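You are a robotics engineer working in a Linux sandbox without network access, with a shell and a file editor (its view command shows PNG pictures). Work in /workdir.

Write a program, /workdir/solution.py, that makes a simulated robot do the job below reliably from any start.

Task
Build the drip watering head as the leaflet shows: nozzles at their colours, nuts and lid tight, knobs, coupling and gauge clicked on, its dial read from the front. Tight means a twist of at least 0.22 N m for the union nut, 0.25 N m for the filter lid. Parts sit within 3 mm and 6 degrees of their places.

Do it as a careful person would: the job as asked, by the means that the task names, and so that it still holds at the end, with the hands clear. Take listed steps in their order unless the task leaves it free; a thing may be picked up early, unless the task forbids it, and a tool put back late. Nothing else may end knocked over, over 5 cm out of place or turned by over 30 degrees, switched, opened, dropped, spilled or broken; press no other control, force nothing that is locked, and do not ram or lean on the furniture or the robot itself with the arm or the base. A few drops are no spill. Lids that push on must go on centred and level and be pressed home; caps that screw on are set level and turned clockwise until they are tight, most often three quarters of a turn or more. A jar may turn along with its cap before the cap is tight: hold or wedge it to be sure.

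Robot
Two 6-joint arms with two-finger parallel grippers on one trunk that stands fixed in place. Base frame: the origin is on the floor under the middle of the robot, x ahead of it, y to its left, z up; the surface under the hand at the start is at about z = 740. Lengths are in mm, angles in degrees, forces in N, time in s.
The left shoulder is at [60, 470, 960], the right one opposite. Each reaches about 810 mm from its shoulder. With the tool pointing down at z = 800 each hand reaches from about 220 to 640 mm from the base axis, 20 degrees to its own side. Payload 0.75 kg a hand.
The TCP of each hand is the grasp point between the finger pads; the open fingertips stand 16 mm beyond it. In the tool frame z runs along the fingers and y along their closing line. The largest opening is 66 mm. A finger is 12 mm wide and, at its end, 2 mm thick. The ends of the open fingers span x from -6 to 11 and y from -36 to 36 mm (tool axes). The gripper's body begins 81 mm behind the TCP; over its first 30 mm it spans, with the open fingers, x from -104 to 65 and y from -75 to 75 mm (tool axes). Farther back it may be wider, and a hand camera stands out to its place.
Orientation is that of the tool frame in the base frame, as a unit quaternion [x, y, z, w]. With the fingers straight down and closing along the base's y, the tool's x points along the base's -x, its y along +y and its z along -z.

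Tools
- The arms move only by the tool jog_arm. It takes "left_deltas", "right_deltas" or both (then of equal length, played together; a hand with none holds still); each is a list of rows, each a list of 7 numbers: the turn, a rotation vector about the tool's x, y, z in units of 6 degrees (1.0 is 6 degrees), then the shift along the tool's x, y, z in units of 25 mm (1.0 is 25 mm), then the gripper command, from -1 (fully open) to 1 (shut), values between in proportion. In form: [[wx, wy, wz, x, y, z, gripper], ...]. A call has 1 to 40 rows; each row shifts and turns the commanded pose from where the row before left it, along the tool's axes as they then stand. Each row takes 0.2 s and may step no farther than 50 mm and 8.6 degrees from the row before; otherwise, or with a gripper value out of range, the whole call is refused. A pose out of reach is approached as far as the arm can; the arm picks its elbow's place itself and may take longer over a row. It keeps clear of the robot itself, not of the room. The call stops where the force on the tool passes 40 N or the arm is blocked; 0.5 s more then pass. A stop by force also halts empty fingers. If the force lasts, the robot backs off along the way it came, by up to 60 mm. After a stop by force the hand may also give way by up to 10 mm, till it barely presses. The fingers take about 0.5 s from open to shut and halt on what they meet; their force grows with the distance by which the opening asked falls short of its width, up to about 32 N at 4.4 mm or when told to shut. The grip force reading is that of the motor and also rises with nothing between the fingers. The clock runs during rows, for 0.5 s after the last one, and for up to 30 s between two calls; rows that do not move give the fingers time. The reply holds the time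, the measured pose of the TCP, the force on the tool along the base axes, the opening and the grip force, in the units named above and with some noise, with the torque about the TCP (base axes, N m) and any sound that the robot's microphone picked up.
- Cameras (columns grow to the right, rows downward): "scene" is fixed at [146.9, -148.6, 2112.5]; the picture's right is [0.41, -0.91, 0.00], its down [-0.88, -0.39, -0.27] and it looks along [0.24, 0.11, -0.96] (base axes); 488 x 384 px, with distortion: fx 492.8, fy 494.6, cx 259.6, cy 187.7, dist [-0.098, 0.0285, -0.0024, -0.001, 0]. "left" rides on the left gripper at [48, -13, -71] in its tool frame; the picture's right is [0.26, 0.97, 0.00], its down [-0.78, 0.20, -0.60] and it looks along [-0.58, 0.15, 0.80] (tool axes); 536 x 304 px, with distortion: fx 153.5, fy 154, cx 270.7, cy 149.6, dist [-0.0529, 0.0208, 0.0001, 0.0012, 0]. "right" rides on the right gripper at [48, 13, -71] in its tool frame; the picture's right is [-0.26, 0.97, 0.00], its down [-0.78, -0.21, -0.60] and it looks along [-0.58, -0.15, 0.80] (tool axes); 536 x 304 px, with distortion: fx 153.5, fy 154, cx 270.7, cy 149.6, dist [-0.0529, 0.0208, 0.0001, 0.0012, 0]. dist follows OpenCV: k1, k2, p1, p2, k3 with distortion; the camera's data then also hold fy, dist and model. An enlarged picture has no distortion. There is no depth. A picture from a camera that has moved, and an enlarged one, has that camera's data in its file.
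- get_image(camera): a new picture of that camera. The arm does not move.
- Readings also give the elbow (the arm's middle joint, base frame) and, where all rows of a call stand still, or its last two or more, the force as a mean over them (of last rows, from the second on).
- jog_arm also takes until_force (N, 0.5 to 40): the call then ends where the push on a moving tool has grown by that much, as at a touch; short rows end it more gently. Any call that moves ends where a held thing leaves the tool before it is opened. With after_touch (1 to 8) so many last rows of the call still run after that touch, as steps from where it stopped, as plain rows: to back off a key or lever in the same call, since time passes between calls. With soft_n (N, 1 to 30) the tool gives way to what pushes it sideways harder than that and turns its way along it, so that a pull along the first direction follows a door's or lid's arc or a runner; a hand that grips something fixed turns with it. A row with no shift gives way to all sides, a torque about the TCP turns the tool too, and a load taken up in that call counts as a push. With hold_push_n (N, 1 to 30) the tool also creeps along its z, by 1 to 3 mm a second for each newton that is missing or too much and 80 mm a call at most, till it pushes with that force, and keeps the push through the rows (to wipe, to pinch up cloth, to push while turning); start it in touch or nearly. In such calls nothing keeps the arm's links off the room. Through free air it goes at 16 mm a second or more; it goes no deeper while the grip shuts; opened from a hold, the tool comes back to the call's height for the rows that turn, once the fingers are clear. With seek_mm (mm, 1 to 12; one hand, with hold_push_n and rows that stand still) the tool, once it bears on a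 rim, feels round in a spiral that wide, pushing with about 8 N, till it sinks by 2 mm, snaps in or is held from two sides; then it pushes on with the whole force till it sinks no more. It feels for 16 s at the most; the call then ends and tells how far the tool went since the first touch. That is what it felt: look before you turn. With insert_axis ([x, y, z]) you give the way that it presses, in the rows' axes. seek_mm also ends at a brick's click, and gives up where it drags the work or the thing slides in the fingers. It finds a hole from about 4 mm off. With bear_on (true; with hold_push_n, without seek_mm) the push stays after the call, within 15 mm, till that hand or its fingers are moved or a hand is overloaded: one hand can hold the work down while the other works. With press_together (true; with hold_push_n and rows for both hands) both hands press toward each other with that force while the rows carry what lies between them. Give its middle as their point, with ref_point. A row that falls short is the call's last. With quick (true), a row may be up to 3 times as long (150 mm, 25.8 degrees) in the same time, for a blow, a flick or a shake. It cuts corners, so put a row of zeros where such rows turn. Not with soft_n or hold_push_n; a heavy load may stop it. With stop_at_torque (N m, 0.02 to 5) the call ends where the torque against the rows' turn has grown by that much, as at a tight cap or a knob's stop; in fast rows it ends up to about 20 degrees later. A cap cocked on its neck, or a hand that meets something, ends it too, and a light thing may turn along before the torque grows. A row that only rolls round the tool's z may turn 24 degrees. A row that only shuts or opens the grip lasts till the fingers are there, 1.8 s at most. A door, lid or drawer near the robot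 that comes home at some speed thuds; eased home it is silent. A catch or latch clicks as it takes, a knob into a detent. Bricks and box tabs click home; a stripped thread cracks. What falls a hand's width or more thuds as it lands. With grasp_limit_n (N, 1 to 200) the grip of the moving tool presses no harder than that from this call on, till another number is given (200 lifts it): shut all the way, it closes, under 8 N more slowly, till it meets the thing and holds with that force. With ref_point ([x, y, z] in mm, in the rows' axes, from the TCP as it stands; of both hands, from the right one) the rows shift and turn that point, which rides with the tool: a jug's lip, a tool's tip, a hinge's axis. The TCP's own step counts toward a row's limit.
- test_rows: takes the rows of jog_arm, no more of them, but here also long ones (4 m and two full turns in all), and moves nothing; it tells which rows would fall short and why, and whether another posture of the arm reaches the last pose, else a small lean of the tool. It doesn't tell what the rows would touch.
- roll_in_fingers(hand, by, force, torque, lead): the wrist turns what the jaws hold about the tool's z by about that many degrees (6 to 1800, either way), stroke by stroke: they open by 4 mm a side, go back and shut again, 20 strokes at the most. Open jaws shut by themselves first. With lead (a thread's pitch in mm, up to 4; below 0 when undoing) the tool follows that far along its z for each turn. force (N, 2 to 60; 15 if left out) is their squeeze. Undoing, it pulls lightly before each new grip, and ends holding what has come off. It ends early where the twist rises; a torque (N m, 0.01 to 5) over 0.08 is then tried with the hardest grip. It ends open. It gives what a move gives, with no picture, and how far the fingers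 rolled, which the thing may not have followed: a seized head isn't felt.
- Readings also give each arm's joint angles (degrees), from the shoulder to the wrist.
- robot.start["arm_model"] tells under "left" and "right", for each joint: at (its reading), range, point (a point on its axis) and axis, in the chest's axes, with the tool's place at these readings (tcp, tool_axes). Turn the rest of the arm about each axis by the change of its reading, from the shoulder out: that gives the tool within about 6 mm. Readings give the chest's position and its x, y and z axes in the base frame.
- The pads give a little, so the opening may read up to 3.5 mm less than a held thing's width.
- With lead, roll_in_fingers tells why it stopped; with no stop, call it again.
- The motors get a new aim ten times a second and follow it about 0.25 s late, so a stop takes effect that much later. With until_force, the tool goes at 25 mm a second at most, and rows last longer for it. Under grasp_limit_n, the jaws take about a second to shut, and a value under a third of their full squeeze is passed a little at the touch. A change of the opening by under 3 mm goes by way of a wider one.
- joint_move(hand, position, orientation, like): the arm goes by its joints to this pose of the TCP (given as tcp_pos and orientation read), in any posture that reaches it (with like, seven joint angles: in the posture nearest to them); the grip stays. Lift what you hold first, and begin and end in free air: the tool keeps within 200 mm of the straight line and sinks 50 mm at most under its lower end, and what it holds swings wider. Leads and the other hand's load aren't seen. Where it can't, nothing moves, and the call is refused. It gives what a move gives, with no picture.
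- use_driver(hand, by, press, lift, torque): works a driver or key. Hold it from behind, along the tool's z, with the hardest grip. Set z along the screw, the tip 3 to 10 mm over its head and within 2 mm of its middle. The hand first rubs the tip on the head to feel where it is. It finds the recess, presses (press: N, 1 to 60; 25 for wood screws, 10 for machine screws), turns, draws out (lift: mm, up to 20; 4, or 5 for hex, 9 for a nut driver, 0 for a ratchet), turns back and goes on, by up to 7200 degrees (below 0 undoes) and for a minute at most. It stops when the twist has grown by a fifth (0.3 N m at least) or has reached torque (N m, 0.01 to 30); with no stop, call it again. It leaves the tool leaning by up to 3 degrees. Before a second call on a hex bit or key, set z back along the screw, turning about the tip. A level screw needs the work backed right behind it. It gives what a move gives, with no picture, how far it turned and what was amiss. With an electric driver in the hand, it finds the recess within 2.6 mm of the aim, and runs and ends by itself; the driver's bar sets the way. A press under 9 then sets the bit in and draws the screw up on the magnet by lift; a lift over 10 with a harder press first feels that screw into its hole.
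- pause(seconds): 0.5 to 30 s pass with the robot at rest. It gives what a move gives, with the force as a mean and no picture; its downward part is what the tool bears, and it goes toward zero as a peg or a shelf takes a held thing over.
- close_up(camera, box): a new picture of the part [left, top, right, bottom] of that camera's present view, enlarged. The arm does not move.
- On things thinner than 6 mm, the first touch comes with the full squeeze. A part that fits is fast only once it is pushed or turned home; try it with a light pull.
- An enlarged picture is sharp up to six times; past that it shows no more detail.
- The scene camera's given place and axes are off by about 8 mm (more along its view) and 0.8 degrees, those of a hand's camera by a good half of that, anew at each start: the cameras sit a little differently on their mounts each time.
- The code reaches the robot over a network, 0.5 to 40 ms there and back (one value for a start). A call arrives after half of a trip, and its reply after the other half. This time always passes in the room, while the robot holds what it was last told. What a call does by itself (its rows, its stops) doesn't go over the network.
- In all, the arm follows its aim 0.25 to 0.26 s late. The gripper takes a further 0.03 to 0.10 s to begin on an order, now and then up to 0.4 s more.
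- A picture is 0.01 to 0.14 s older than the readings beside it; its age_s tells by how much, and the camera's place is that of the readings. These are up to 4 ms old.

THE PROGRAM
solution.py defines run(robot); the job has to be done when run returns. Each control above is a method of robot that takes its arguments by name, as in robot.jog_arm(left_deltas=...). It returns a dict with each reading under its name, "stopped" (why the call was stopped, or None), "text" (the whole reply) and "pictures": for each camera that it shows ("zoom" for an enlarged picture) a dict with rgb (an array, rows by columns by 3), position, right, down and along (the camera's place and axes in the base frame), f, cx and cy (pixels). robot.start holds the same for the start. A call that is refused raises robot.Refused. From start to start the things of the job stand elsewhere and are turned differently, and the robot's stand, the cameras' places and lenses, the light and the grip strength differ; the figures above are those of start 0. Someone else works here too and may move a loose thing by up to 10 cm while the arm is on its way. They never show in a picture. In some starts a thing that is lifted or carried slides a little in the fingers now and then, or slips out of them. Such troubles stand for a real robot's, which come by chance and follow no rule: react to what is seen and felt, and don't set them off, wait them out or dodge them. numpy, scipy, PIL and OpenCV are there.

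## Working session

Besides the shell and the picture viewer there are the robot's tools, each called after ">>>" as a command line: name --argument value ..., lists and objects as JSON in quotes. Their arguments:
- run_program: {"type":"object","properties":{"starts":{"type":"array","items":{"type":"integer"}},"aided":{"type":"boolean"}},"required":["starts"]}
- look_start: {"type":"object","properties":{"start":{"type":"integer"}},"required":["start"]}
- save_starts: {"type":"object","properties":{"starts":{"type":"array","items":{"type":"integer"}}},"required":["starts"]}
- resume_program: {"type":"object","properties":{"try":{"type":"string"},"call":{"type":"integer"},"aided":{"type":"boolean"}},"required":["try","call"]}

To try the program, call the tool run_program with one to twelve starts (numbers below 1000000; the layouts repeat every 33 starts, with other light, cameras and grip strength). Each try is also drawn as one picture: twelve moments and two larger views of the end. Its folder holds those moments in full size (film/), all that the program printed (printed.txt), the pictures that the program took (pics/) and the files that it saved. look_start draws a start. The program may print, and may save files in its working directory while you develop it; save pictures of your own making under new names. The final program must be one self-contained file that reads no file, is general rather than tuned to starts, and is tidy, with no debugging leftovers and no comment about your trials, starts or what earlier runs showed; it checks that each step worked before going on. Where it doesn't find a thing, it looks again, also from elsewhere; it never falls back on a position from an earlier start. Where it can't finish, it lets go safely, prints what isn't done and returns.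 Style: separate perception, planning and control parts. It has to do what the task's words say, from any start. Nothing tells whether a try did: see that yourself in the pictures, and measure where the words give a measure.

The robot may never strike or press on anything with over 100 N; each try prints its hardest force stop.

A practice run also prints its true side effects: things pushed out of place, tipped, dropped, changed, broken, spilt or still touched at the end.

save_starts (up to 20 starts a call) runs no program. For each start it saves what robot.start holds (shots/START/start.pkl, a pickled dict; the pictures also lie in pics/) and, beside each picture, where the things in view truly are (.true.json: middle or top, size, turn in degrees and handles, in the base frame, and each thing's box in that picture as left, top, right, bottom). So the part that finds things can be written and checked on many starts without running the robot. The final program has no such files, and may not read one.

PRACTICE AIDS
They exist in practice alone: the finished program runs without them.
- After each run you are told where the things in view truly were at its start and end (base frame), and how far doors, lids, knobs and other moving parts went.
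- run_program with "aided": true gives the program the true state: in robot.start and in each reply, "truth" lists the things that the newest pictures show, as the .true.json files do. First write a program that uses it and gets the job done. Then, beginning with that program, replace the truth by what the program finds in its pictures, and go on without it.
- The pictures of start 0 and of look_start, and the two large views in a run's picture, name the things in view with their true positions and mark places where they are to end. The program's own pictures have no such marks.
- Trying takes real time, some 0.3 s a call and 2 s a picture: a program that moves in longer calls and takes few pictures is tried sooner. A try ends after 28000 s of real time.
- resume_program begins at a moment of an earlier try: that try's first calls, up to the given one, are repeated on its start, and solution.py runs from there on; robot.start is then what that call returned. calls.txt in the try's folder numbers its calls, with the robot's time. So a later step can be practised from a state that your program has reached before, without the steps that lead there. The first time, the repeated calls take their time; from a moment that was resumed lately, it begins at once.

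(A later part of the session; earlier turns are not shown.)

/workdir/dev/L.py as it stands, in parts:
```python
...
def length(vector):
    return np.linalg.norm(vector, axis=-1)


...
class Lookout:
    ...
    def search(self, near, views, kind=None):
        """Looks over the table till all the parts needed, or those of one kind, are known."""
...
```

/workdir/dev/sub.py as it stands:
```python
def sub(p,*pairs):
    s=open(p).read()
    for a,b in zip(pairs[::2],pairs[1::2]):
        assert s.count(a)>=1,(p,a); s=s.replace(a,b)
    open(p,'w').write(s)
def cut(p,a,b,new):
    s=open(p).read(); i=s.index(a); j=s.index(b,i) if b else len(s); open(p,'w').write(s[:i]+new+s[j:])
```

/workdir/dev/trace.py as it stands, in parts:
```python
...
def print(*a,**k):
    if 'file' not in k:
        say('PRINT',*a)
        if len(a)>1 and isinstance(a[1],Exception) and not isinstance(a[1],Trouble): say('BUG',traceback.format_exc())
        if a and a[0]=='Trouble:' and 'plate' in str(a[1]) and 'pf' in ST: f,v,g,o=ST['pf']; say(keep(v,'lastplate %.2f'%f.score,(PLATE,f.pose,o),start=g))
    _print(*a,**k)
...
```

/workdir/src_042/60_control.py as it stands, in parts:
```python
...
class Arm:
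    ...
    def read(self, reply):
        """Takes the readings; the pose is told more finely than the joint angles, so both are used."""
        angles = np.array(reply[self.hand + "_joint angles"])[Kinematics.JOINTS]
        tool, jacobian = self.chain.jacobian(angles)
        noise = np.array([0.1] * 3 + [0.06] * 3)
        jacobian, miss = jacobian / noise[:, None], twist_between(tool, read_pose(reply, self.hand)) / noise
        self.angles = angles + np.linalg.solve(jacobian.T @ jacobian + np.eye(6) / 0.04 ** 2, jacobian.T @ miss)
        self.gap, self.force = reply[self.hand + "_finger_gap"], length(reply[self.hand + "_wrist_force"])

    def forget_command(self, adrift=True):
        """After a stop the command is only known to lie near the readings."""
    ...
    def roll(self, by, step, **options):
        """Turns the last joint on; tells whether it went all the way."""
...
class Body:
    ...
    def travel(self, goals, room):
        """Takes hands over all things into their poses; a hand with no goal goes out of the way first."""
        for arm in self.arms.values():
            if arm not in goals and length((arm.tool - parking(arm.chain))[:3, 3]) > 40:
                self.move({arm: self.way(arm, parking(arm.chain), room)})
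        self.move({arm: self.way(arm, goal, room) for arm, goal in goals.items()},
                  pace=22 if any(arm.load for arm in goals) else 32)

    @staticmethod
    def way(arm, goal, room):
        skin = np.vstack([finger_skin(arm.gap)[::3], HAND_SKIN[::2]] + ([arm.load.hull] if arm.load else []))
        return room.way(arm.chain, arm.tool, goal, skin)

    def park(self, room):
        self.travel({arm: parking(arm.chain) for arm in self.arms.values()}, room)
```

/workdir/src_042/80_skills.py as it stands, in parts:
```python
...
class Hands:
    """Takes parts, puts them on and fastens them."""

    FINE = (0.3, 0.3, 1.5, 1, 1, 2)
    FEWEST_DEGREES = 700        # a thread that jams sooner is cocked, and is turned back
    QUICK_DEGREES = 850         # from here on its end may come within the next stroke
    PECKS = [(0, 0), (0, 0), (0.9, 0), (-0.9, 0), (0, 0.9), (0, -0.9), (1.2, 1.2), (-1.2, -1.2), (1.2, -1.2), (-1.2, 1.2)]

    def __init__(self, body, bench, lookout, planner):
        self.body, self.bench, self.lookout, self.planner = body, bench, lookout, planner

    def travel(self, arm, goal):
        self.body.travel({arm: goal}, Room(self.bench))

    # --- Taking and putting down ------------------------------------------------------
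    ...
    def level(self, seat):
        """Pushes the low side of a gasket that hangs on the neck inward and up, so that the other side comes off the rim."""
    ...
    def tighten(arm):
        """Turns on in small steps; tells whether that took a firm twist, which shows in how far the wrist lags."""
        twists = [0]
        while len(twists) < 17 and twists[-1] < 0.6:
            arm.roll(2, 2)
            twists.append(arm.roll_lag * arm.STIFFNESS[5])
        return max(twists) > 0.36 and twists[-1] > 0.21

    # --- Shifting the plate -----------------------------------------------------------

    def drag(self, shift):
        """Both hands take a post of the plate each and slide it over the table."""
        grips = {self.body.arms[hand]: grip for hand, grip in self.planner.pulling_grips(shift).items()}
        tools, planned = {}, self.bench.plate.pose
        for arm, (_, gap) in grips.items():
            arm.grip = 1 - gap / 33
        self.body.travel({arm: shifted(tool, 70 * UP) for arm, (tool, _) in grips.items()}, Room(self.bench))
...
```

```bash
cd /workdir; sed -n '/^1706.9/,/===== union nut 0/p' runs/043_start310/log.txt | cut -c1-190 | awk 'NR<=140'
```

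```text
1706.9  turned 0 False
1706.9   plate 0.91 280 d [-0.1  0.3 -0.1 -0.  -0.  -0. ]  v226
1706.9   SEATED True True 0.81 78 [ 0.3 -1.6  1.5 -1.1 -1.2]  v227
1706.9 PRINT Trouble: the union nut is not fast
1706.9 RECOVER call 1170 
1706.9    left [245. 156. 849.] 47.8 v228
1719.2 find_plate 0.83 358 [312.  81. 740.] v229
1719.2 ===== union nut -78.0 call 1178 real 2535
1725.7   plate 0.89 312 d [-0.8  0.9  0.5 -0.2  0.   0. ]  v230
1725.7   SEATED True True 0.91 65 [-1.5 -0.2  4.  -2.3  2.5]  v231
1725.7  screw
1731.8   plate 0.88 357 d [-0.3  0.6 -0.3  0.1  0.1  0.1] fresh v232
1733.6   plate 0.90 287 d [-0.4 -0.2  0.3 -0.1 -0.1 -0.1]  v233
1740.0   sunk [ 0.   1.2 -1.   0.5  0.1  0.3]
1743.7   settle [-1.6  0.9  1.3  0.1  0.2 -0.3]
1745.2   closed 32.8 32.9
1754.9    roll 297 → 149.5 lag 1.81 Tz -0.06 gap 32.8
1765.2   closed 33.8 32.8
1766.0    roll 2 → -145.3 lag 1.11 Tz -0.03 gap 33.8
1766.7    roll 2 → -143.7 lag 1.52 Tz 0.08 gap 33.8
1767.4    roll 2 → -142.0 lag 1.79 Tz 0.10 gap 33.8
1768.1    roll 2 → -140.2 lag 2.02 Tz 0.08 gap 33.8
1768.9    roll 2 → -137.4 lag 1.21 Tz -0.05 gap 33.8
1769.6    roll 2 → -135.8 lag 1.62 Tz 0.08 gap 33.8
1770.3    roll 2 → -134.0 lag 1.80 Tz 0.07 gap 33.8
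1771.1    roll 2 → -131.8 lag 1.63 Tz -0.01 gap 33.8
1771.8    roll 2 → -130.1 lag 1.92 Tz 0.13 gap 33.8
1772.5    roll 2 → -128.2 lag 2.02 Tz 0.09 gap 33.8
1773.2    roll 2 → -126.4 lag 2.20 Tz 0.12 gap 33.8
1774.0    roll 2 → -124.5 lag 2.31 Tz 0.14 gap 33.8
1774.7    roll 2 → -121.8 lag 1.60 Tz 0.02 gap 33.8
1775.4    roll 2 → -120.5 lag 2.28 Tz 0.11 gap 33.8
1776.2    roll 2 → -118.4 lag 2.21 Tz 0.10 gap 33.8
1776.9    roll 2 → -116.4 lag 2.20 Tz 0.10 gap 33.8
1782.0    roll 266 → 149.6 lag 1.56 Tz 0.04 gap 47.8
1782.9   closed 33.8 33.1
1794.6    roll 300 → 149.5 lag 1.95 Tz 0.08 gap 47.8
1795.5   closed 33.8 33.3
1807.3    roll 300 → 150.0 lag 1.83 Tz 0.02 gap 47.6
1808.2   closed 33.8 32.9
1818.9  turned 0 False
1818.9   plate 0.91 295 d [-0.5  0.2 -0.  -0.1  0.  -0. ]  v234
1818.9   SEATED True True 0.84 79 [ 0.3 -1.3  0.9 -1.   0.4]  v235
1818.9  screw
1820.6   plate 0.88 369 d [-0.4  0.4 -0.4  0.2  0.1 -0.1] fresh v236
1822.5   plate 0.90 282 d [ 0.2 -0.4  0.1 -0.1 -0.1  0. ]  v237
1829.0   sunk [ 0.3 -0.2 -0.3  0.   0.2  0.1]
1830.0   closed 33.6 33.1
1838.9    roll 298 → 149.6 lag 1.60 Tz 0.02 gap 33.6
1845.5   closed 33.6 32.9
1854.5    roll 300 → 149.8 lag 1.33 Tz 0.08 gap 33.6
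1863.4   settle [ 0.2 -1.   3.  -0.3  0.  -0.4]
1864.8   closed 34.0 32.8
1871.7    roll 298 → 149.8 lag 1.68 Tz 0.12 gap 33.8
1882.0   closed 34.0 32.8
1882.7    roll 2 → -146.0 lag 1.96 Tz 0.13 gap 34.0
1883.4    roll 2 → -144.0 lag 2.00 Tz 0.11 gap 34.0
1884.2    roll 2 → -142.1 lag 2.09 Tz 0.09 gap 34.0
1884.9    roll 2 → -139.4 lag 1.41 Tz 0.04 gap 34.0
1885.6    roll 2 → -138.0 lag 1.99 Tz 0.11 gap 34.0
1886.3    roll 2 → -135.9 lag 1.86 Tz 0.06 gap 34.0
1887.1    roll 2 → -134.0 lag 1.99 Tz 0.12 gap 34.0
1887.8    roll 2 → -131.8 lag 1.79 Tz 0.06 gap 34.0
1888.5    roll 2 → -130.0 lag 1.98 Tz 0.14 gap 34.0
1889.3    roll 2 → -128.1 lag 2.06 Tz 0.12 gap 34.0
1890.0    roll 2 → -126.0 lag 1.95 Tz 0.08 gap 34.0
1890.7    roll 2 → -124.0 lag 1.97 Tz 0.13 gap 34.0
1891.5    roll 2 → -121.9 lag 1.89 Tz 0.03 gap 34.0
1892.2    roll 2 → -119.8 lag 1.79 Tz 0.12 gap 34.0
1892.9    roll 2 → -118.0 lag 1.99 Tz 0.12 gap 34.0
1893.6    roll 2 → -116.0 lag 2.01 Tz 0.12 gap 34.0
1897.6  turned 926 True
1897.6   plate 0.89 264 d [-0.4  0.6  0.2 -0.2  0.1 -0. ]  v238
1897.6   SEATED True True 0.88 75 [-0.3 -1.1  1.4  0.4  0.2]  v239
1897.6 ===== union nut 0.0 call 1291 real 2813
```

```bash
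cd /workdir; cat > dev/s8.py <<'E'
import glob,re,sys
for run in sys.argv[1:]:
  for p in sorted(glob.glob('runs/%s_start*/log.txt'%run)):
    cur=None
    for l in open(p):
        if l.rstrip().endswith(' screw'): cur=[]
        m=re.search(r'roll (\d+) → (\S+) lag (\S+) Tz (\S+) gap (\S+)',l)
        if m and cur is not None: cur.append((int(m[1]),float(m[2]),float(m[3]),float(m[5])))
        if '! jog_arm' in l and cur is not None: cur.append(None)
        m=re.search(r'turned (\d+) (\w+)',l)
        if m and cur is not None:
            out=[];small=[]
            for c in cur:
                if c is None: out.append('!')
                elif c[0]<=2: out.append('%.1f'%c[2])
                else: out.append('[%d:%.1f]'%(c[0],c[2]))
            print(p.split('/')[1][4:],m[1],m[2][0],' '.join(out)[:230]); cur=None
E
python3 dev/s8.py 043
```

```text
start302 1142 T [304:0.7] [300:0.9] [304:0.2] [156:0.3] ! [149:0.0] 2.3 3.8
start302 1093 T [304:1.3] [304:0.8] [304:0.6] [156:0.8] ! [147:0.0] 1.7 2.0 2.7 3.2 3.6
start302 1105 T [304:0.8] [303:0.7] [303:0.7] [156:0.8] ! [148:0.0] 1.7 2.3 2.1 2.7 3.1 3.2 3.7
start302 1109 T [296:-0.3] [296:-0.0] [297:0.0] [156:-0.1] ! [141:0.0] 2.4 2.8 3.1 3.6
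start309 1090 T [299:0.5] [298:0.1] [298:0.3] [156:0.3] ! [143:0.0] 2.1 4.0
start309 1099 T [297:0.4] [297:0.7] [297:0.2] [156:-0.1] ! [142:0.0] 1.8 2.7 3.0 3.7
start309 1111 T [298:0.6] [298:0.6] [297:0.7] [156:0.8] ! [142:0.0] 1.8 2.3 2.5 3.0 3.4
start309 1100 T [297:1.0] [298:0.9] [299:0.8] [156:0.8] ! [143:0.0] 1.9 2.6 1.1 2.1 2.4 3.1 3.1 3.4
start310 1102 T [298:0.8] [298:0.5] [297:0.8] [156:0.4] ! [142:0.0] 2.3 3.2 4.1
start310 0 F [298:2.1] 2.3 2.4 2.5 1.5 2.2 2.3 2.1 2.2 2.3 2.4 2.4 2.5 1.8 1.9 2.2 2.3 [269:1.9] [300:2.1] [300:1.9]
start310 0 F [297:1.8] 1.8 1.7 1.5 1.7 1.6 1.9 1.6 1.9 1.8 1.7 1.6 1.8 1.8 1.5 1.8 1.8 [300:2.2] 1.9 1.8 2.1 2.2 2.1 2.1 2.3 2.0 1.9 2.0 1.9 1.9 1.9 1.9 1.9 2.2 [267:1.9] [300:1.5] [299:2.1] [300:1.9]
start310 0 F [298:1.8] 1.9 2.1 2.1 1.9 2.0 2.1 2.0 2.0 2.0 2.2 2.0 2.0 2.2 1.9 2.1 2.0 [266:1.8] [300:1.3] [299:1.7]
start310 0 F [298:1.9] 1.8 2.0 1.7 2.1 2.2 2.3 2.0 1.9 2.1 1.7 2.0 1.9 2.1 2.0 1.8 2.1 [268:2.1] [300:1.4] [299:2.1]
start310 0 F [297:1.8] 1.6 1.8 1.9 2.0 1.8 1.9 2.1 1.8 2.2 2.0 2.2 2.0 1.9 2.3 2.2 1.9 [266:2.0] [300:1.9] [299:1.6]
start310 0 F [298:2.1] 2.1 2.1 2.0 2.1 2.2 2.4 2.3 2.4 2.1 1.9 2.0 2.2 2.3 2.2 2.0 2.2 [269:1.8] [299:1.3] [299:1.5]
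start310 0 F [297:1.8] 1.1 1.5 1.8 2.0 1.2 1.6 1.8 1.6 1.9 2.0 2.2 2.3 1.6 2.3 2.2 2.2 [266:1.6] [300:1.9] [300:1.8]
start310 926 T [298:1.6] [300:1.3] [298:1.7] 2.0 2.0 2.1 1.4 2.0 1.9 2.0 1.8 2.0 2.1 1.9 2.0 1.9 1.8 2.0 2.0
start310 1108 T [297:1.5] [297:1.8] 1.6 1.6 1.7 1.8 1.8 1.8 1.7 1.6 1.7 1.8 1.8 1.7 1.1 1.9 1.6 1.7 [300:1.4] [156:1.6] 1.8 1.8 1.8 1.9 1.8 1.9 2.1 1.6 2.2 2.2 1.9 2.5 2.5 2.8 2.8 3.3
start310 1098 T [299:0.3] [299:1.0] [299:1.0] [156:0.7] ! [143:0.0] 2.2 2.1 2.7 2.5 3.4
start311 1144 T [298:0.8] [297:0.8] [300:1.0] [156:0.9] ! [142:0.0] 2.4 3.5
start311 1099 T [297:0.4] [297:0.5] [298:0.3] [156:0.4] ! [141:0.0] 1.9 3.0 3.1 3.5
start311 1093 T [297:1.1] [297:1.2] [296:1.2] [156:1.1] ! [140:0.0] 2.1 3.3
start311 1108 T [297:0.9] [297:1.4] [297:1.0] [156:1.0] ! [141:0.0] 1.9 3.1 3.0 2.3 1.8 1.9 2.3 2.9 3.2 3.5
start319 1090 T [299:0.6] [299:0.8] [299:0.7] [156:0.7] ! [144:0.0] 1.7 2.8 3.5
start319 1122 T [297:0.8] [297:0.7] [297:0.7] [156:0.5] ! [141:0.0] 2.1 2.7 2.7 2.5 2.1 2.2 1.7 1.2 1.9 1.9 2.2 2.7 2.6 3.1 3.3 3.7
start319 1108 T [298:0.9] [300:1.2] [300:0.7] [156:1.1] ! [143:0.0] 2.3 3.2 3.4
start319 1104 T [299:0.2] [300:0.3] [300:-0.0] [156:0.4] ! [144:0.0] 1.2 1.5 1.9 2.9 2.6 3.1 3.0 3.4
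start320 1086 T [299:0.5] [300:0.4] [300:0.5] [156:0.5] ! [145:0.0] 2.2 3.6
start320 1113 T [299:0.9] [300:0.9] [300:1.1] [156:1.4] ! [145:0.0] 2.3 3.3 3.5
start320 1102 T [299:0.7] [299:0.8] [300:0.6] [156:0.7] ! [144:0.0] 2.0 2.8 2.0 1.8 2.6 2.8 3.1 3.4
start320 1098 T [296:0.1] [296:0.1] [296:0.4] [156:-0.3] ! [141:0.0] 2.4 3.0 3.4
start321 1091 T [301:0.7] [301:0.5] [301:0.6] [156:0.2] ! [145:0.0] 1.9 2.1 2.7 4.0
start321 1101 T [301:1.6] [301:1.0] [300:0.9] [156:1.3] ! [145:0.0] 2.3 3.6
start321 1099 T [300:0.8] [300:1.1] [301:1.2] [156:1.0] ! [145:0.0] 2.4 3.2 3.6
start321 1098 T [301:-0.1] [300:0.1] [301:-0.1] [156:-0.3] ! [144:0.0] 2.3 2.4 2.5 2.9 2.8 3.6
start322 1096 T [303:0.9] [304:0.7] [304:0.5] [156:0.6] ! [148:0.0] 2.1 4.1
start322 1119 T [304:0.7] [303:0.6] [303:0.6] [156:0.5] ! [147:0.0] 2.2 3.1 3.7
start322 1106 T [303:0.9] [303:0.3] [304:0.8] [156:0.5] ! [147:0.0] 1.3 1.7 2.4 2.5 2.9 3.4
start322 1111 T [303:1.1] [303:0.9] [300:1.2] [156:0.9] ! [148:0.0] 2.2 3.0 2.9 3.4
start325 1091 T [298:0.9] [299:1.1] [298:1.2] [156:1.2] ! [143:0.0] 2.2 4.0
start325 1093 T [298:0.7] [298:0.8] [298:0.7] [156:0.7] ! [143:0.0] 0.7 2.2 2.2 2.6 2.8 3.1 2.7 3.4
start325 1102 T [298:0.7] [298:0.4] [299:0.6] [156:0.8] ! [143:0.0] 2.4 3.9
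start325 1107 T [298:0.9] [298:1.4] [298:1.0] [156:1.3] ! [143:0.0] 2.0 2.9 3.4
start326 1167 T [304:0.6] [303:0.9] [304:0.8] [156:0.6] ! [149:0.0] 2.2 4.1
start326 1098 T [304:1.1] [304:0.7] [304:1.0] [156:0.8] ! [149:0.0] 2.0 2.6 2.9 3.2 3.3 4.2
start326 1097 T [304:1.1] [304:1.6] [304:1.6] [156:1.6] 1.8 1.9 1.9 2.0 1.9 2.0 2.2 2.0 1.9 1.9 1.9 2.1 2.2 2.3 2.4 2.7
start326 1156 T [296:-0.0] [296:0.1] [296:0.3] [156:0.2] ! [141:0.0] 2.1 3.6
start327 1094 T [300:0.9] [300:1.0] [300:1.1] [156:0.8] ! [145:0.0] 1.9 2.5 2.9 3.0 3.5
start327 1089 T [300:1.0] [300:1.7] 1.5 1.1 1.1 1.3 0.9 1.3 1.1 1.0 1.2 0.9 1.2 1.3 1.1 0.9 1.4 1.4 [301:1.5] [156:3.2] 2.2 3.3 3.5
start327 1097 T [300:1.6] [301:1.6] [300:1.6] 1.5 1.4 1.4 1.4 1.5 1.2 1.7 1.5 1.6 1.6 1.5 1.7 1.5 1.6 1.7 1.7 [156:2.3] 2.2 2.5 2.6 3.0 3.2 3.3 3.8
start327 1120 T [300:1.0] [300:0.6] [300:0.7] [156:0.9] ! [144:0.0] 1.6 2.6 2.7 3.0 2.2 1.7 1.9 2.3 1.7 2.0 2.2 2.7 3.0 3.6
start328 1099 T [300:0.6] [301:1.0] [300:0.6] [156:0.3] ! [145:0.0] 1.6 3.4
start328 1123 T [299:0.6] [300:0.5] [299:0.6] [156:0.3] ! [143:0.0] 1.6 2.3 2.3 2.2 1.8 1.9 1.7 2.2 2.4 2.6 2.5 2.7 3.0 3.1 3.3 3.5
start328 1108 T [300:0.8] [300:0.6] [300:0.7] [156:0.9] ! [144:0.0] 1.9 2.1 1.8 1.3 1.9 2.4 2.8 3.0 3.3 4.0
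start328 1101 T [299:0.5] [300:0.3] [300:0.1] [156:-0.2] ! [144:0.0] 2.4 2.0 1.4 2.8 3.0 3.0 3.9
```

```bash
cd /workdir; cat > dev/s9.py <<'E'
import glob,re,sys
for run in sys.argv[1:]:
  for p in sorted(glob.glob('runs/%s_start*/log.txt'%run)):
    cur=None
    for l in open(p):
        if l.rstrip().endswith(' screw'): cur=[]
        m=re.search(r'roll (\d+) → (\S+) lag (\S+) Tz (\S+) gap (\S+)',l)
        if m and cur is not None: cur.append((int(m[1]),float(m[2]),float(m[3]),float(m[4])))
        m=re.search(r'turned (\d+) (\w+)',l)
        if m and cur is not None:
            sm=[]
            for c in cur:
                if c[0]>2: sm=[]
                else: sm.append(c)
            if m[2]=='True': print(p.split('/')[1][4:],m[1],'spin',' '.join('%.1f/%.2f'%c[2:] for c in cur if c[0]>200),'|',' '.join('%.0f:%.1f/%.2f'%c[1:] for c in sm[-7:]))
            cur=None
E
python3 dev/s9.py 043 038 | cut -c1-220; grep -n "roll\b\|roll_lag\|rolled" src/*.py
```

```text
start302 1142 spin 0.7/0.07 0.9/0.09 0.2/0.05 | -150:2.3/0.32 -150:3.8/0.52
start302 1093 spin 1.3/0.05 0.8/0.00 0.6/0.06 | -152:1.7/0.14 -151:2.0/0.27 -150:2.7/0.42 -148:3.2/0.44 -146:3.6/0.45
start302 1105 spin 0.8/0.05 0.7/0.02 0.7/0.00 | -153:1.7/0.11 -152:2.3/0.32 -150:2.1/0.26 -148:2.7/0.35 -146:3.1/0.41 -145:3.2/0.48 -143:3.7/0.48
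start302 1109 spin -0.3/-0.04 -0.0/-0.03 0.0/0.00 | -147:2.4/0.21 -145:2.8/0.34 -143:3.1/0.47 -142:3.6/0.54
start309 1090 spin 0.5/0.03 0.1/-0.01 0.3/0.15 | -148:2.1/0.20 -148:4.0/0.51
start309 1099 spin 0.4/0.09 0.7/0.07 0.2/0.06 | -148:1.8/0.33 -146:2.7/0.45 -145:3.0/0.46 -144:3.7/0.54
start309 1111 spin 0.6/0.00 0.6/0.11 0.7/0.01 | -147:1.8/0.19 -146:2.3/0.33 -144:2.5/0.29 -142:3.0/0.47 -141:3.4/0.51
start309 1100 spin 1.0/0.04 0.9/0.11 0.8/0.07 | -147:2.6/0.37 -144:1.1/0.09 -143:2.1/0.27 -141:2.4/0.26 -140:3.1/0.39 -138:3.1/0.32 -136:3.4/0.52
start310 1102 spin 0.8/0.10 0.5/0.09 0.8/0.09 | -147:2.3/0.27 -146:3.2/0.44 -145:4.1/0.55
start310 926 spin 1.6/0.02 1.3/0.08 1.7/0.12 | -128:2.1/0.12 -126:1.9/0.08 -124:2.0/0.13 -122:1.9/0.03 -120:1.8/0.12 -118:2.0/0.12 -116:2.0/0.12
start310 1108 spin 1.5/0.07 1.8/0.08 1.4/0.06 | -131:2.2/0.13 -129:1.9/0.10 -128:2.5/0.14 -126:2.5/0.18 -124:2.8/0.19 -122:2.8/0.23 -120:3.3/0.27
start310 1098 spin 0.3/0.01 1.0/0.13 1.0/0.03 | -149:2.2/0.26 -147:2.1/0.26 -145:2.7/0.37 -143:2.5/0.35 -142:3.4/0.44
start311 1144 spin 0.8/0.04 0.8/0.11 1.0/0.06 | -148:2.4/0.28 -147:3.5/0.47
start311 1099 spin 0.4/0.01 0.5/0.01 0.3/-0.02 | -146:1.9/0.26 -145:3.0/0.41 -143:3.1/0.42 -142:3.5/0.47
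start311 1093 spin 1.1/0.01 1.2/0.12 1.2/0.03 | -150:2.1/0.18 -149:3.3/0.41
start311 1108 spin 0.9/0.02 1.4/0.07 1.0/0.01 | -144:2.3/0.33 -142:1.8/0.26 -140:1.9/0.25 -138:2.3/0.34 -137:2.9/0.38 -135:3.2/0.43 -133:3.5/0.41
start319 1090 spin 0.6/0.13 0.8/0.09 0.7/0.13 | -149:1.7/0.20 -148:2.8/0.40 -146:3.5/0.51
start319 1122 spin 0.8/0.07 0.7/0.05 0.7/0.05 | -128:1.9/0.25 -127:2.2/0.35 -125:2.7/0.35 -123:2.6/0.34 -122:3.1/0.38 -120:3.3/0.37 -118:3.7/0.45
start319 1108 spin 0.9/0.06 1.2/0.12 0.7/0.03 | -148:2.3/0.28 -146:3.2/0.40 -145:3.4/0.44
start319 1104 spin 0.2/0.03 0.3/0.10 -0.0/-0.05 | -147:1.5/0.22 -145:1.9/0.24 -144:2.9/0.38 -142:2.6/0.39 -140:3.1/0.49 -138:3.0/0.42 -137:3.4/0.55
start320 1086 spin 0.5/0.05 0.4/0.09 0.5/0.09 | -150:2.2/0.28 -149:3.6/0.48
start320 1113 spin 0.9/0.07 0.9/0.04 1.1/-0.01 | -149:2.3/0.28 -148:3.3/0.44 -146:3.5/0.42
start320 1102 spin 0.7/0.00 0.8/0.14 0.6/0.00 | -149:2.8/0.35 -146:2.0/0.22 -144:1.8/0.21 -143:2.6/0.30 -141:2.8/0.40 -139:3.1/0.43 -137:3.4/0.48
start320 1098 spin 0.1/-0.01 0.1/0.13 0.4/0.13 | -147:2.4/0.29 -146:3.0/0.38 -144:3.4/0.47
start321 1091 spin 0.7/0.06 0.5/0.09 0.6/0.05 | -151:1.9/0.21 -150:2.1/0.26 -148:2.7/0.35 -147:4.0/0.62
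start321 1101 spin 1.6/0.12 1.0/0.08 0.9/0.03 | -151:2.3/0.31 -150:3.6/0.43
start321 1099 spin 0.8/0.01 1.1/0.09 1.2/0.08 | -150:2.4/0.26 -149:3.2/0.39 -147:3.6/0.47
start321 1098 spin -0.1/0.04 0.1/0.05 -0.1/0.06 | -150:2.3/0.19 -148:2.4/0.24 -146:2.5/0.34 -144:2.9/0.40 -142:2.8/0.29 -141:3.6/0.46
start322 1096 spin 0.9/0.03 0.7/0.02 0.5/0.10 | -154:2.1/0.25 -154:4.1/0.61
start322 1119 spin 0.7/0.07 0.6/0.02 0.6/0.04 | -154:2.2/0.24 -153:3.1/0.44 -151:3.7/0.50
start322 1106 spin 0.9/0.09 0.3/0.04 0.8/0.05 | -149:1.3/0.09 -148:1.7/0.18 -146:2.4/0.30 -144:2.5/0.39 -143:2.9/0.46 -141:3.4/0.48
start322 1111 spin 1.1/0.14 0.9/-0.01 1.2/0.07 | -153:2.2/0.22 -152:3.0/0.37 -150:2.9/0.44 -148:3.4/0.50
start325 1091 spin 0.9/0.14 1.1/0.09 1.2/0.05 | -148:2.2/0.30 -148:4.0/0.52
start325 1093 spin 0.7/0.00 0.8/-0.01 0.7/-0.02 | -146:2.2/0.29 -144:2.2/0.39 -143:2.6/0.38 -141:2.8/0.40 -139:3.1/0.49 -137:2.7/0.47 -135:3.4/0.53
start325 1102 spin 0.7/0.14 0.4/0.00 0.6/0.13 | -148:2.4/0.28 -147:3.9/0.45
start325 1107 spin 0.9/0.01 1.4/0.12 1.0/0.09 | -147:2.0/0.22 -146:2.9/0.41 -145:3.4/0.47
start326 1167 spin 0.6/-0.03 0.9/0.11 0.8/0.10 | -153:2.2/0.27 -153:4.1/0.50
start326 1098 spin 1.1/0.05 0.7/0.01 1.0/0.07 | -154:2.0/0.20 -153:2.6/0.22 -151:2.9/0.32 -150:3.2/0.41 -148:3.3/0.42 -147:4.2/0.59
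start326 1097 spin 1.1/0.10 1.6/0.10 1.6/0.07 | -135:1.9/0.02 -133:1.9/0.04 -131:2.1/0.05 -129:2.2/0.10 -127:2.3/0.11 -125:2.4/0.15 -124:2.7/0.19
start326 1156 spin -0.0/0.12 0.1/0.04 0.3/0.13 | -146:2.1/0.35 -145:3.6/0.39
start327 1094 spin 0.9/0.09 1.0/0.09 1.1/0.06 | -150:1.9/0.20 -148:2.5/0.31 -147:2.9/0.40 -145:3.0/0.42 -143:3.5/0.55
start327 1089 spin 1.0/-0.05 1.7/-0.05 1.5/-0.01 | -150:2.2/0.09 -149:3.3/0.35 -148:3.5/0.37
start327 1097 spin 1.6/-0.02 1.6/0.07 1.6/0.15 | -150:2.2/0.28 -149:2.5/0.28 -147:2.6/0.29 -145:3.0/0.33 -144:3.2/0.37 -142:3.3/0.42 -140:3.8/0.48
start327 1120 spin 1.0/0.13 0.6/0.11 0.7/0.07 | -136:2.3/0.40 -133:1.7/0.26 -132:2.0/0.37 -130:2.2/0.30 -128:2.7/0.49 -126:3.0/0.52 -125:3.6/0.57
start328 1099 spin 0.6/0.06 1.0/0.08 0.6/0.04 | -149:1.6/0.11 -149:3.4/0.52
start328 1123 spin 0.6/0.02 0.5/0.08 0.6/0.09 | -132:2.6/0.29 -130:2.5/0.28 -128:2.7/0.26 -126:3.0/0.30 -124:3.1/0.36 -122:3.3/0.42 -121:3.5/0.44
start328 1108 spin 0.8/0.04 0.6/0.02 0.7/0.04 | -143:1.3/0.07 -141:1.9/0.22 -140:2.4/0.29 -138:2.8/0.34 -136:3.0/0.39 -135:3.3/0.42 -133:4.0/0.60
start328 1101 spin 0.5/0.05 0.3/0.01 0.1/0.01 | -149:2.4/0.16 -146:2.0/0.11 -144:1.4/0.08 -143:2.8/0.29 -142:3.0/0.27 -140:3.0/0.32 -138:3.9/0.49
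start265 1090 spin 0.6/0.03 1.1/0.08 1.1/0.09 | -149:2.3/0.20 -148:3.9/0.48
start265 1151 spin 0.9/0.10 1.2/0.07 1.4/0.05 | -148:2.3/0.27 -147:3.4/0.50
start265 1095 spin 0.9/0.03 1.1/0.05 0.8/0.12 | -148:1.4/0.19 -147:2.9/0.45 -146:3.4/0.52
start265 1109 spin 1.0/0.08 0.7/0.08 1.2/0.10 | -147:2.1/0.31 -146:2.6/0.24 -144:2.9/0.34 -142:3.4/0.41
start266 1103 spin 0.5/0.08 0.4/0.00 0.7/0.08 | -154:1.9/0.22 -153:3.4/0.51
start266 1110 spin 0.8/0.04 1.1/0.02 0.8/0.04 | -149:1.9/0.23 -148:3.1/0.38 -147:3.4/0.40
start266 1104 spin 1.0/0.10 1.1/0.10 1.2/0.07 | -154:2.3/0.25 -153:3.0/0.38 -152:3.8/0.58
start266 1103 spin 0.0/0.00 -0.2/0.00 -0.0/0.10 | -150:2.0/0.26 -149:3.1/0.41 -147:3.5/0.43
start267 1102 spin 0.6/0.08 0.4/0.06 0.4/0.04 | -153:2.0/0.18 -151:2.1/0.20 -150:3.0/0.38 -148:3.3/0.45 -147:4.1/0.58
start267 1097 spin 1.7/0.14 1.9/0.18 1.7/0.13 | -154:2.3/0.27 -153:3.1/0.42 -150:2.7/0.39 -149:3.2/0.45 -147:3.4/0.48
start267 1138 spin 1.2/0.07 1.5/0.11 1.4/0.10 | -135:2.0/0.36 -134:2.3/0.34 -132:2.5/0.35 -130:2.5/0.37 -128:2.7/0.36 -126:2.7/0.37 -124:2.5/0.29
start267 1138 spin 0.3/0.08 0.2/0.04 0.1/0.08 | -137:2.7/0.37 -135:2.6/0.25 -133:2.6/0.34 -131:2.7/0.37 -129:2.4/0.29 -127:2.8/0.45 -124:1.5/0.15
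start268 1391 spin -0.0/0.03 0.4/0.09 0.6/0.01 | -151:2.6/0.27 -150:4.0/0.50
start268 1123 spin 0.8/0.02 0.9/0.03 1.2/0.10 | -140:2.8/0.40 -138:2.4/0.39 -136:2.3/0.33 -133:1.7/0.23 -132:2.4/0.38 -130:2.9/0.42 -129:3.4/0.48
start268 1108 spin 1.1/0.00 0.9/0.16 0.8/0.07 | -148:2.1/0.25 -146:2.2/0.38 -144:2.2/0.40 -142:2.3/0.41 -140:2.3/0.28 -138:2.7/0.50 -137:3.4/0.50
start268 1105 spin 1.2/-0.02 1.1/-0.01 0.9/0.00 | -151:1.7/0.17 -150:2.9/0.34 -148:3.4/0.42
start271 1106 spin 0.6/0.08 0.6/0.05 0.5/0.11 | -148:2.4/0.36 -148:3.9/0.58
start271 1109 spin 0.6/0.03 0.2/0.03 0.8/0.13 | -149:1.9/0.25 -148:2.1/0.31 -146:2.4/0.31 -144:3.0/0.41 -143:3.9/0.56
start271 1117 spin 0.9/0.11 0.8/0.13 0.9/0.13 | -139:2.4/0.32 -136:1.9/0.34 -134:1.4/0.27 -132:1.7/0.24 -131:2.5/0.39 -129:2.9/0.41 -128:3.7/0.53
start271 1127 spin 1.8/0.11 1.4/0.08 0.9/0.03 | -150:2.0/0.24 -148:2.8/0.41 -146:2.9/0.35 -145:3.1/0.44 -143:3.3/0.43
start273 1093 spin 0.2/0.02 0.1/0.02 -0.0/0.03 | -149:2.0/0.27 -148:3.1/0.49 -147:3.9/0.54
start273 1168 spin 0.9/0.04 1.0/0.08 1.1/0.13 | -143:1.9/0.16 -141:1.8/0.21 -139:2.3/0.23 -138:2.5/0.27 -136:2.8/0.28 -134:2.9/0.33 -132:3.3/0.37
start273 1108 spin 0.4/0.11 -0.1/0.02 0.2/0.03 | -144:1.5/0.12 -142:1.7/0.26 -141:2.4/0.29 -139:2.3/0.29 -138:2.8/0.36 -136:3.3/0.39 -134:3.4/0.40
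start273 1128 spin 0.7/0.00 1.0/0.01 1.1/0.10 | -132:2.0/0.27 -130:2.1/0.24 -129:3.1/0.41 -126:2.1/0.25 -125:3.1/0.49 -124:3.2/0.30 -122:4.1/0.52
start274 1090 spin 0.6/0.11 0.5/0.05 0.4/0.06 | -147:2.5/0.28 -146:4.0/0.56
start274 1163 spin 1.3/0.03 1.9/0.10 1.3/-0.03 | -147:2.0/0.30 -145:1.7/0.22 -143:2.4/0.39 -141:2.5/0.43 -140:2.9/0.46 -138:3.0/0.51 -136:3.4/0.56
start274 1397 spin 0.5/0.05 0.9/0.03 0.6/0.04 | -147:2.0/0.26 -146:3.1/0.39 -144:3.4/0.46
start274 1114 spin 1.1/0.00 1.3/0.10 1.2/0.15 | -134:1.8/0.30 -131:1.6/0.24 -130:2.2/0.27 -128:2.6/0.37 -127:2.9/0.40 -125:3.2/0.48 -123:3.7/0.51
start275 1146 spin 1.0/0.10 0.8/0.11 1.0/0.10 | -146:2.2/0.28 -145:2.9/0.37 -143:3.5/0.54
start275 1093 spin 1.1/0.01 0.8/0.00 1.3/-0.02 | -147:2.4/0.24 -146:3.6/0.33
start275 1092 spin 0.9/0.03 0.9/0.00 0.8/-0.02 | -150:2.1/0.18 -149:3.6/0.40
start275 1104 spin 0.8/0.02 1.3/0.05 1.2/0.04 | -146:2.0/0.31 -145:2.5/0.35 -144:3.4/0.47
start280 1089 spin 0.7/-0.01 1.2/0.03 1.0/0.01 | -148:2.0/0.26 -148:3.8/0.54
start280 1141 spin 0.5/0.10 -0.2/0.07 -0.0/0.12 | -132:1.4/0.26 -132:3.0/0.54 -129:2.1/0.24 -126:1.7/0.23 -125:1.8/0.26 -124:3.0/0.50 -121:2.6/0.29
start280 1119 spin 1.1/0.03 0.6/-0.01 0.8/0.05 | -142:2.7/0.30 -140:2.4/0.32 -138:3.0/0.32 -136:3.0/0.37 -135:3.2/0.42 -133:3.2/0.40 -131:3.4/0.43
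start280 1122 spin 1.1/0.08 0.8/0.11 1.1/0.08 | -135:2.8/0.39 -133:3.0/0.48 -131:3.3/0.49 -129:2.8/0.42 -127:3.0/0.45 -124:2.7/0.43 -122:2.6/0.39
start281 1089 spin 1.2/0.02 1.2/0.11 1.1/0.07 | -148:1.6/0.20 -147:2.5/0.43 -146:3.1/0.50 -145:4.0/0.70
start281 1110 spin 0.5/0.09 0.6/0.05 0.6/0.11 | -149:2.1/0.25 -148:2.8/0.38 -146:3.1/0.37 -145:3.4/0.45
start281 1101 spin 1.0/0.04 0.9/0.09 1.1/0.12 | -149:1.6/0.17 -147:2.1/0.27 -145:2.4/0.29 -144:2.8/0.32 -142:3.0/0.38 -140:3.0/0.38 -138:3.4/0.48
start281 1102 spin 1.5/0.12 1.1/0.05 1.2/0.11 | -149:2.9/0.27 -148:3.3/0.30
start283 1084 spin -0.6/0.07 -0.4/0.10 -0.7/0.11 | -151:2.5/0.40 -150:3.7/0.53
start283 1126 spin 0.6/0.06 0.4/-0.03 0.2/0.03 | -143:1.7/0.25 -140:1.2/0.13 -138:0.8/0.09 -137:1.9/0.27 -135:2.3/0.41 -134:3.0/0.41 -132:3.4/0.48
start283 1124 spin 0.8/0.11 0.5/-0.02 1.1/0.10 | -150:1.9/0.17 -148:2.4/0.17 -146:2.4/0.26 -144:2.6/0.33 -143:2.8/0.35 -141:2.9/0.34 -139:3.5/0.39
start283 1108 spin 1.0/0.07 1.0/0.00 1.5/0.09 | -150:2.3/0.30 -147:1.0/0.14 -146:2.4/0.34 -145:3.0/0.44 -144:3.4/0.49
src/20_models.py:154:    shape.cylinders = [(*a, *b, 1.5) for a, b in zip(corners, np.roll(corners, 1, 0))]
src/50_planning.py:346:        border = np.linspace(corners, np.roll(corners, 1, 0), 12).reshape(-1, 2)
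src/50_planning.py:378:        border = np.linspace(corners, np.roll(corners, 1, 0), 24).reshape(-1, 2)
src/60_control.py:191:    def rolled(self):
src/60_control.py:196:    def roll_lag(self):
src/60_control.py:197:        return self.chain.sense * self.command[5] - self.rolled
src/60_control.py:199:    def roll(self, by, step, **options):
src/80_skills.py:222:            begin = arm.rolled
src/80_skills.py:226:                seat.turned += arm.rolled - begin
src/80_skills.py:245:            arm.roll(-150 - arm.rolled, 22)
src/80_skills.py:252:                arm.roll(150 - arm.rolled, 22)
src/80_skills.py:253:                turn(lambda: arm.roll(-300, 10))
src/80_skills.py:261:        while arm.rolled < 145:
src/80_skills.py:262:            if not arm.roll(min(150 - arm.rolled, 39 * step), step, stop_at_torque=0.16) or arm.roll_lag > 1.6:
src/80_skills.py:271:            arm.roll(2, 2)
src/80_skills.py:272:            twists.append(arm.roll_lag * arm.STIFFNESS[5])
```

```bash
cd /workdir; cat > /tmp/e.py <<'E'
exec(open('dev/sub.py').read())
sub('src/60_control.py','''        self.gap, self.force = reply[self.hand + "_finger_gap"], length(reply[self.hand + "_wrist_force"])
''','''        self.gap, self.force = reply[self.hand + "_finger_gap"], length(reply[self.hand + "_wrist_force"])
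        self.twist = reply[self.hand + "_torque"][2]        # N m against a clockwise turn; up to 0.1 of it is friction
''')
cut('src/80_skills.py','''    @staticmethod
    def spin(''','''    # --- Shifting the plate''','''    @staticmethod
    def spin(arm, step):
        """One stroke of the wrist; tells whether the thread grew stiff."""
        while arm.rolled < 145:
            if not arm.roll(min(150 - arm.rolled, 39 * step), step, stop_at_torque=0.16) or arm.twist > 0.2:
                return True
        return False

    def tighten(self, arm):
        """Turns on in small steps; tells whether that took a firm twist.

        The wrist's lag shows finely how the twist changes, and the mean of the torque's readings shows its level.
        """
        lags, readings = [], []
        for _ in range(18):
            arm.roll(2, 2)
            lags.append(arm.roll_lag * arm.STIFFNESS[5])
            readings.append(arm.twist)
            twists = np.array(lags) - np.mean(lags) + np.mean(readings)
            if twists[-1] > self.FULL_TWIST:
                break
        return twists.max() > self.LEAST_TWIST and twists[-1] > 0.12

''')
sub('src/80_skills.py','''    PECKS = [''','''    LEAST_TWIST, FULL_TWIST = 0.36, 0.48    # N m as read: what counts as tight, and where the wrist stops
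    PECKS = [''')
E
python3 /tmp/e.py; grep -n -A28 'def spin' src/80_skills.py; for s in 309 311 322 326; do echo == $s; grep -B14 -A22 'closed to 0 mm' runs/043_start$s/log.txt | cut -c1-170 | sed -n '/approach filter gasket/,/insert/p'; done
```

```text
260:    def spin(arm, step):
261-        """One stroke of the wrist; tells whether the thread grew stiff."""
262-        while arm.rolled < 145:
263-            if not arm.roll(min(150 - arm.rolled, 39 * step), step, stop_at_torque=0.16) or arm.twist > 0.2:
264-                return True
265-        return False
266-
267-    def tighten(self, arm):
268-        """Turns on in small steps; tells whether that took a firm twist.
269-
270-        The wrist's lag shows finely how the twist changes, and the mean of the torque's readings shows its level.
271-        """
272-        lags, readings = [], []
273-        for _ in range(18):
274-            arm.roll(2, 2)
275-            lags.append(arm.roll_lag * arm.STIFFNESS[5])
276-            readings.append(arm.twist)
277-            twists = np.array(lags) - np.mean(lags) + np.mean(readings)
278-            if twists[-1] > self.FULL_TWIST:
279-                break
280-        return twists.max() > self.LEAST_TWIST and twists[-1] > 0.12
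281-
282-    # --- Shifting the plate -----------------------------------------------------------
283-
284-    def drag(self, shift):
285-        """Both hands take a post of the plate each and slide it over the table."""
286-        grips = {self.body.arms[hand]: grip for hand, grip in self.planner.pulling_grips(shift).items()}
287-        tools, planned = {}, self.bench.plate.pose
288-        for arm, (_, gap) in grips.items():
== 309
 225.5  approach filter gasket [ 460. -308.  754.] right pitch 0 cost 0.1 to [349. -49. 821.]
 229.3   part filter gasket 0.75 at [ 455.7 -308.   755.4] tilt 1 d [-4.1  0.2  2.5] v48
 231.4   part filter gasket 0.79 at [ 455.  -308.4  755.2] tilt 0 d [-0.7 -0.4 -0.2] v49
 235.0   sunk [-0.   1.7 -0.5  0.2 -0.2  0.1]
 240.1   part filter gasket 0.70 at [ 454.2 -306.3  755.4] tilt 2 d [0.2 0.3 0.2] v50
 247.0   sunk [ 1.5 -0.1  3.2  0.2 -0.2 -0.3]
 247.9   closed 0.0 12.8
 248.9 PRINT Trouble: the fingers closed to 0 mm on the filter gasket
 248.9 RECOVER call 156 
 248.9    right [ 442. -279.  768.] 0.0 v51
 262.2 find_plate 0.85 674 [351.  16. 740.] v52
 273.6   plate 0.88 557 d [-0.2  1.1  0.1  0.1 -0.1  0. ]  v53
 273.6   SEATED True True 0.93 82 [ 2.3  0.7  1.9  1.4 -2.6]  v54
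 273.6 ===== filter gasket 0 call 168 real 324
 273.6  approach filter gasket [ 454. -306.  757.] right pitch 0 cost 0.0 to [349. -49. 821.]
 277.7   part filter gasket 0.71 at [ 455.2 -306.8  754.9] tilt 14 d [ 1.  -0.4 -0.5] v55
 277.7  approach filter gasket [ 455. -306.  756.] right pitch 0 cost 0.6 to [349. -49. 821.]
 280.1   part filter gasket 0.71 at [ 455.5 -306.6  755.1] tilt 14 d [0.3 0.1 0.2] v56
 282.4   part filter gasket 0.76 at [ 455.  -306.3  755.1] tilt 14 d [-0.5  0.4  0. ] v57
 287.6   settle [-0.8 -0.2 -1.1 -0.9  0.5 -0.8]
 290.1   sunk [-1.8 -0.  -1.3 -0.2  0.4  0.1]
 291.0   closed 3.1 26.9
 294.1   held 0.98 140 change [ 0.8 -0.3  0.5 -1.1 -0.3 -0. ] gap 3.4 v58
 294.1  insert 0
== 311
 217.3  approach filter gasket [ 425. -278.  755.] right pitch 0 cost 0.1 to [383. -51. 821.]
 221.0   part filter gasket 0.70 at [ 423.9 -276.   756. ] tilt 1 d [-1.1  2.5  2.4] v44
 223.0   part filter gasket 0.73 at [ 424.1 -275.7  756.3] tilt 0 d [0.3 0.3 0.3] v45
 227.1   settle [ 0.6  0.9 -0.6 -0.2  0.2  0.1]
 231.0   sunk [ 1.3  0.2  0.7  0.1 -0.2 -0.2]
 236.0   part filter gasket 0.65 at [ 424.7 -278.1  756.4] tilt 1 d [-0.4 -0.7  0.1] v46
 240.7   settle [-0.8 -0.7 -3.5 -1.   0.2  0. ]
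 245.9   sunk [ 1.5  1.7  2.3  0.2 -0.4  0.2]
 246.9   closed 0.0 13.5
 247.9 PRINT Trouble: the fingers closed to 0 mm on the filter gasket
 247.9 RECOVER call 163 
 247.9    right [ 442. -300.  771.] 0.0 v47
 260.8 find_plate 0.85 679 [366.  11. 740.] v48
 272.6   plate 0.88 585 d [-0.6  1.3 -0.1 -0.  -0.2 -0. ]  v49
 272.6   SEATED False True 0.94 82 [ 2.9  0.8  1.7  0.8 -4. ]  v50
 275.3   plate 0.79 720 d [ 0.8  0.2  0.2  0.  -0.3 -0. ]  v51
 275.3   SEATED True True 0.92 89 [ 0.3 -0.4  0.9 -0.4 -0.8]  v52
 275.3 ===== filter gasket 0 call 177 real 328
 275.3  approach filter gasket [ 425. -278.  758.] right pitch 0 cost 0.1 to [382. -52. 821.]
 279.0   part filter gasket 0.69 at [ 423.4 -276.4  755.9] tilt 13 d [-1.4  1.7 -0.5] v53
 279.0  approach filter gasket [ 424. -277.  757.] right pitch 0 cost 0.8 to [382. -52. 821.]
 281.7   part filter gasket 0.65 at [ 423.6 -276.3  755.7] tilt 13 d [ 0.2  0.1 -0.2] v54
 283.7   part filter gasket 0.73 at [ 423.5 -276.1  755.4] tilt 13 d [-0.1  0.2 -0.3] v55
 289.2   sunk [-0.4  0.1  0.5 -0.1  0.   0.2]
 290.6   closed 4.3 11.5
 293.7   held 1.00 153 change [-0.1  0.4  1.5 -2.3  1.8 -0. ] gap 4.3 v56
 293.7  insert 0
== 322
 225.1  approach filter gasket [ 457. -256.  753.] right pitch 0 cost 0.2 to [255.  29. 821.]
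 229.6   part filter gasket 0.69 at [ 454.2 -255.8  754.6] tilt 1 d [-3.3 -0.1  2.9] v46
 231.7   part filter gasket 0.74 at [ 453.8 -255.3  754.3] tilt 0 d [-0.4  0.5 -0.3] v47
 239.4   sunk [-0.5  0.5 -0.7  0.  -0.1  0.2]
 244.6   part filter gasket 0.66 at [ 454.9 -257.7  754.4] tilt 0 d [ 0.  -0.6  0.2] v48
 254.6   sunk [ 1.2  1.4  2.8  0.1 -0.5 -0. ]
 255.6   closed 0.0 18.3
 256.6 PRINT Trouble: the fingers closed to 0 mm on the filter gasket
 256.6 RECOVER call 156 
 256.6    right [ 471. -277.  769.] 0.0 v49
 270.0 find_plate 0.81 686 [320.  40. 740.] v50
 276.6   plate 0.82 635 d [-0.7  0.   1.   0.   0.2  0. ]  v51
 276.6   SEATED False True 0.76 85 [ 3.  -0.4  1.8 -0.8 -4.4]  v52
 279.4   plate 0.76 762 d [-0.4 -0.5  0.4 -0.1  0.3 -0. ]  v53
 279.4   SEATED True True 0.87 91 [ 0.4  0.8  0.6  0.7 -1.6]  v54
 279.4 ===== filter gasket 0 call 169 real 311
 279.4  approach filter gasket [ 455. -258.  756.] right pitch 0 cost 0.0 to [255.  29. 821.]
 287.1   part filter gasket 0.71 at [ 454.  -257.2  754.3] tilt 13 d [-0.8  0.5 -0.1] v55
 287.1  approach filter gasket [ 454. -258.  756.] right pitch 0 cost 0.5 to [255.  29. 821.]
 289.7   part filter gasket 0.77 at [ 454.3 -257.5  754.3] tilt 13 d [ 0.3 -0.3 -0. ] v56
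 291.7   part filter gasket 0.76 at [ 453.9 -257.1  754.1] tilt 13 d [-0.4  0.3 -0.2] v57
 299.4   sunk [-1.8  0.3 -0.9  0.   0.2 -0.2]
 300.9   closed 4.6 10.1
 304.0   held 1.00 150 change [ 2.   0.  -0.1  5.8 -1.2  0. ] gap 4.4 v58
 304.0  insert 0
== 326
 210.6  approach filter gasket [ 509. -306.  756.] right pitch 10 cost 1.6 to [399.  29. 821.]
 218.7   part filter gasket 0.76 at [ 509.2 -305.4  756.7] tilt 2 d [0.7 0.3 2. ] v41
 220.8   part filter gasket 0.69 at [ 509.2 -306.1  757. ] tilt 1 d [-0.1 -0.7  0.3] v42
 225.2   sunk [-2.  -0.5 -2.4 -0.1  0.5 -0. ]
 230.4   part filter gasket 0.67 at [ 508.9 -303.9  756.9] tilt 1 d [ 0.2  0.3 -0.1] v43
 237.0   sunk [ 2.   1.7  0.7  0.2 -0.3  0.1]
 237.9   closed 0.0 19.0
 238.9 PRINT Trouble: the fingers closed to 0 mm on the filter gasket
 238.9 RECOVER call 150 
 238.9    right [ 504. -276.  773.] 0.0 v44
 252.4 find_plate 0.85 676 [336.  24. 740.] v45
 259.1   plate 0.87 688 d [-1.9 -0.8 -0.6 -0.  -0.2 -0.1]  v46
 259.1   SEATED True True 0.86 88 [ 0.7 -0.2  1.9 -0.7 -0.4]  v47
 259.1 ===== filter gasket 0 call 161 real 288
 259.1  approach filter gasket [ 509. -304.  759.] right pitch 10 cost 1.3 to [399.  29. 821.]
 267.0   part filter gasket 0.68 at [ 509.1 -303.7  757.1] tilt 14 d [0.2 0.3 0.2] v48
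 267.0  approach filter gasket [ 509. -303.  759.] right pitch 15 cost 1.6 to [399.  29. 821.]
 269.8   part filter gasket 0.72 at [ 509.  -303.6  757.2] tilt 14 d [-0.1  0.1  0. ] v49
 272.2   part filter gasket 0.74 at [ 508.5 -304.1  756.8] tilt 13 d [-0.5 -0.5 -0.3] v50
 278.7   settle [ 0.9  0.8 -2.5 -0.4 -0.5 -0.1]
 281.4   sunk [-0.2  0.3  0.4  0.1  0.2  0.1]
 282.8   closed 4.5 11.4
 286.0   held 0.94 180 change [-0.5  0.1 -0.3 -2.2  0.   0.6] gap 4.5 v51
 286.0  insert 0
```

```bash
cd /workdir; sed -n '1,5p;1270,1292p' runs/043_start310/calls.txt | cut -c1-260; ls runs/043_start310/pics | head -5;  ls runs/043_start310/pics | wc -l; cat runs/043_start310/printed.txt | head
```

```text
1 3.6 s jog_arm
2 3.6 s close_up
3 3.8 s close_up
4 7.5 s jog_arm
5 7.5 s close_up
1270 1881.0 s jog_arm
1271 1882.0 s jog_arm
1272 1882.7 s jog_arm
1273 1883.4 s jog_arm
1274 1884.2 s jog_arm
1275 1884.9 s jog_arm
1276 1885.6 s jog_arm
1277 1886.3 s jog_arm
1278 1887.1 s jog_arm
1279 1887.8 s jog_arm
1280 1888.5 s jog_arm
1281 1889.3 s jog_arm
1282 1890.0 s jog_arm
1283 1890.7 s jog_arm
1284 1891.5 s jog_arm
1285 1892.2 s jog_arm
1286 1892.9 s jog_arm
1287 1893.6 s jog_arm
1288 1894.6 s jog_arm
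1289 1895.5 s jog_arm
1290 1897.6 s jog_arm
1291 1897.7 s close_up
1292 1903.6 s jog_arm
000_left.json
000_left.png
000_right.json
000_right.png
000_scene.json
478
Trouble: the union nut is not fast
Trouble: the union nut is not fast
Trouble: the union nut is not fast
```

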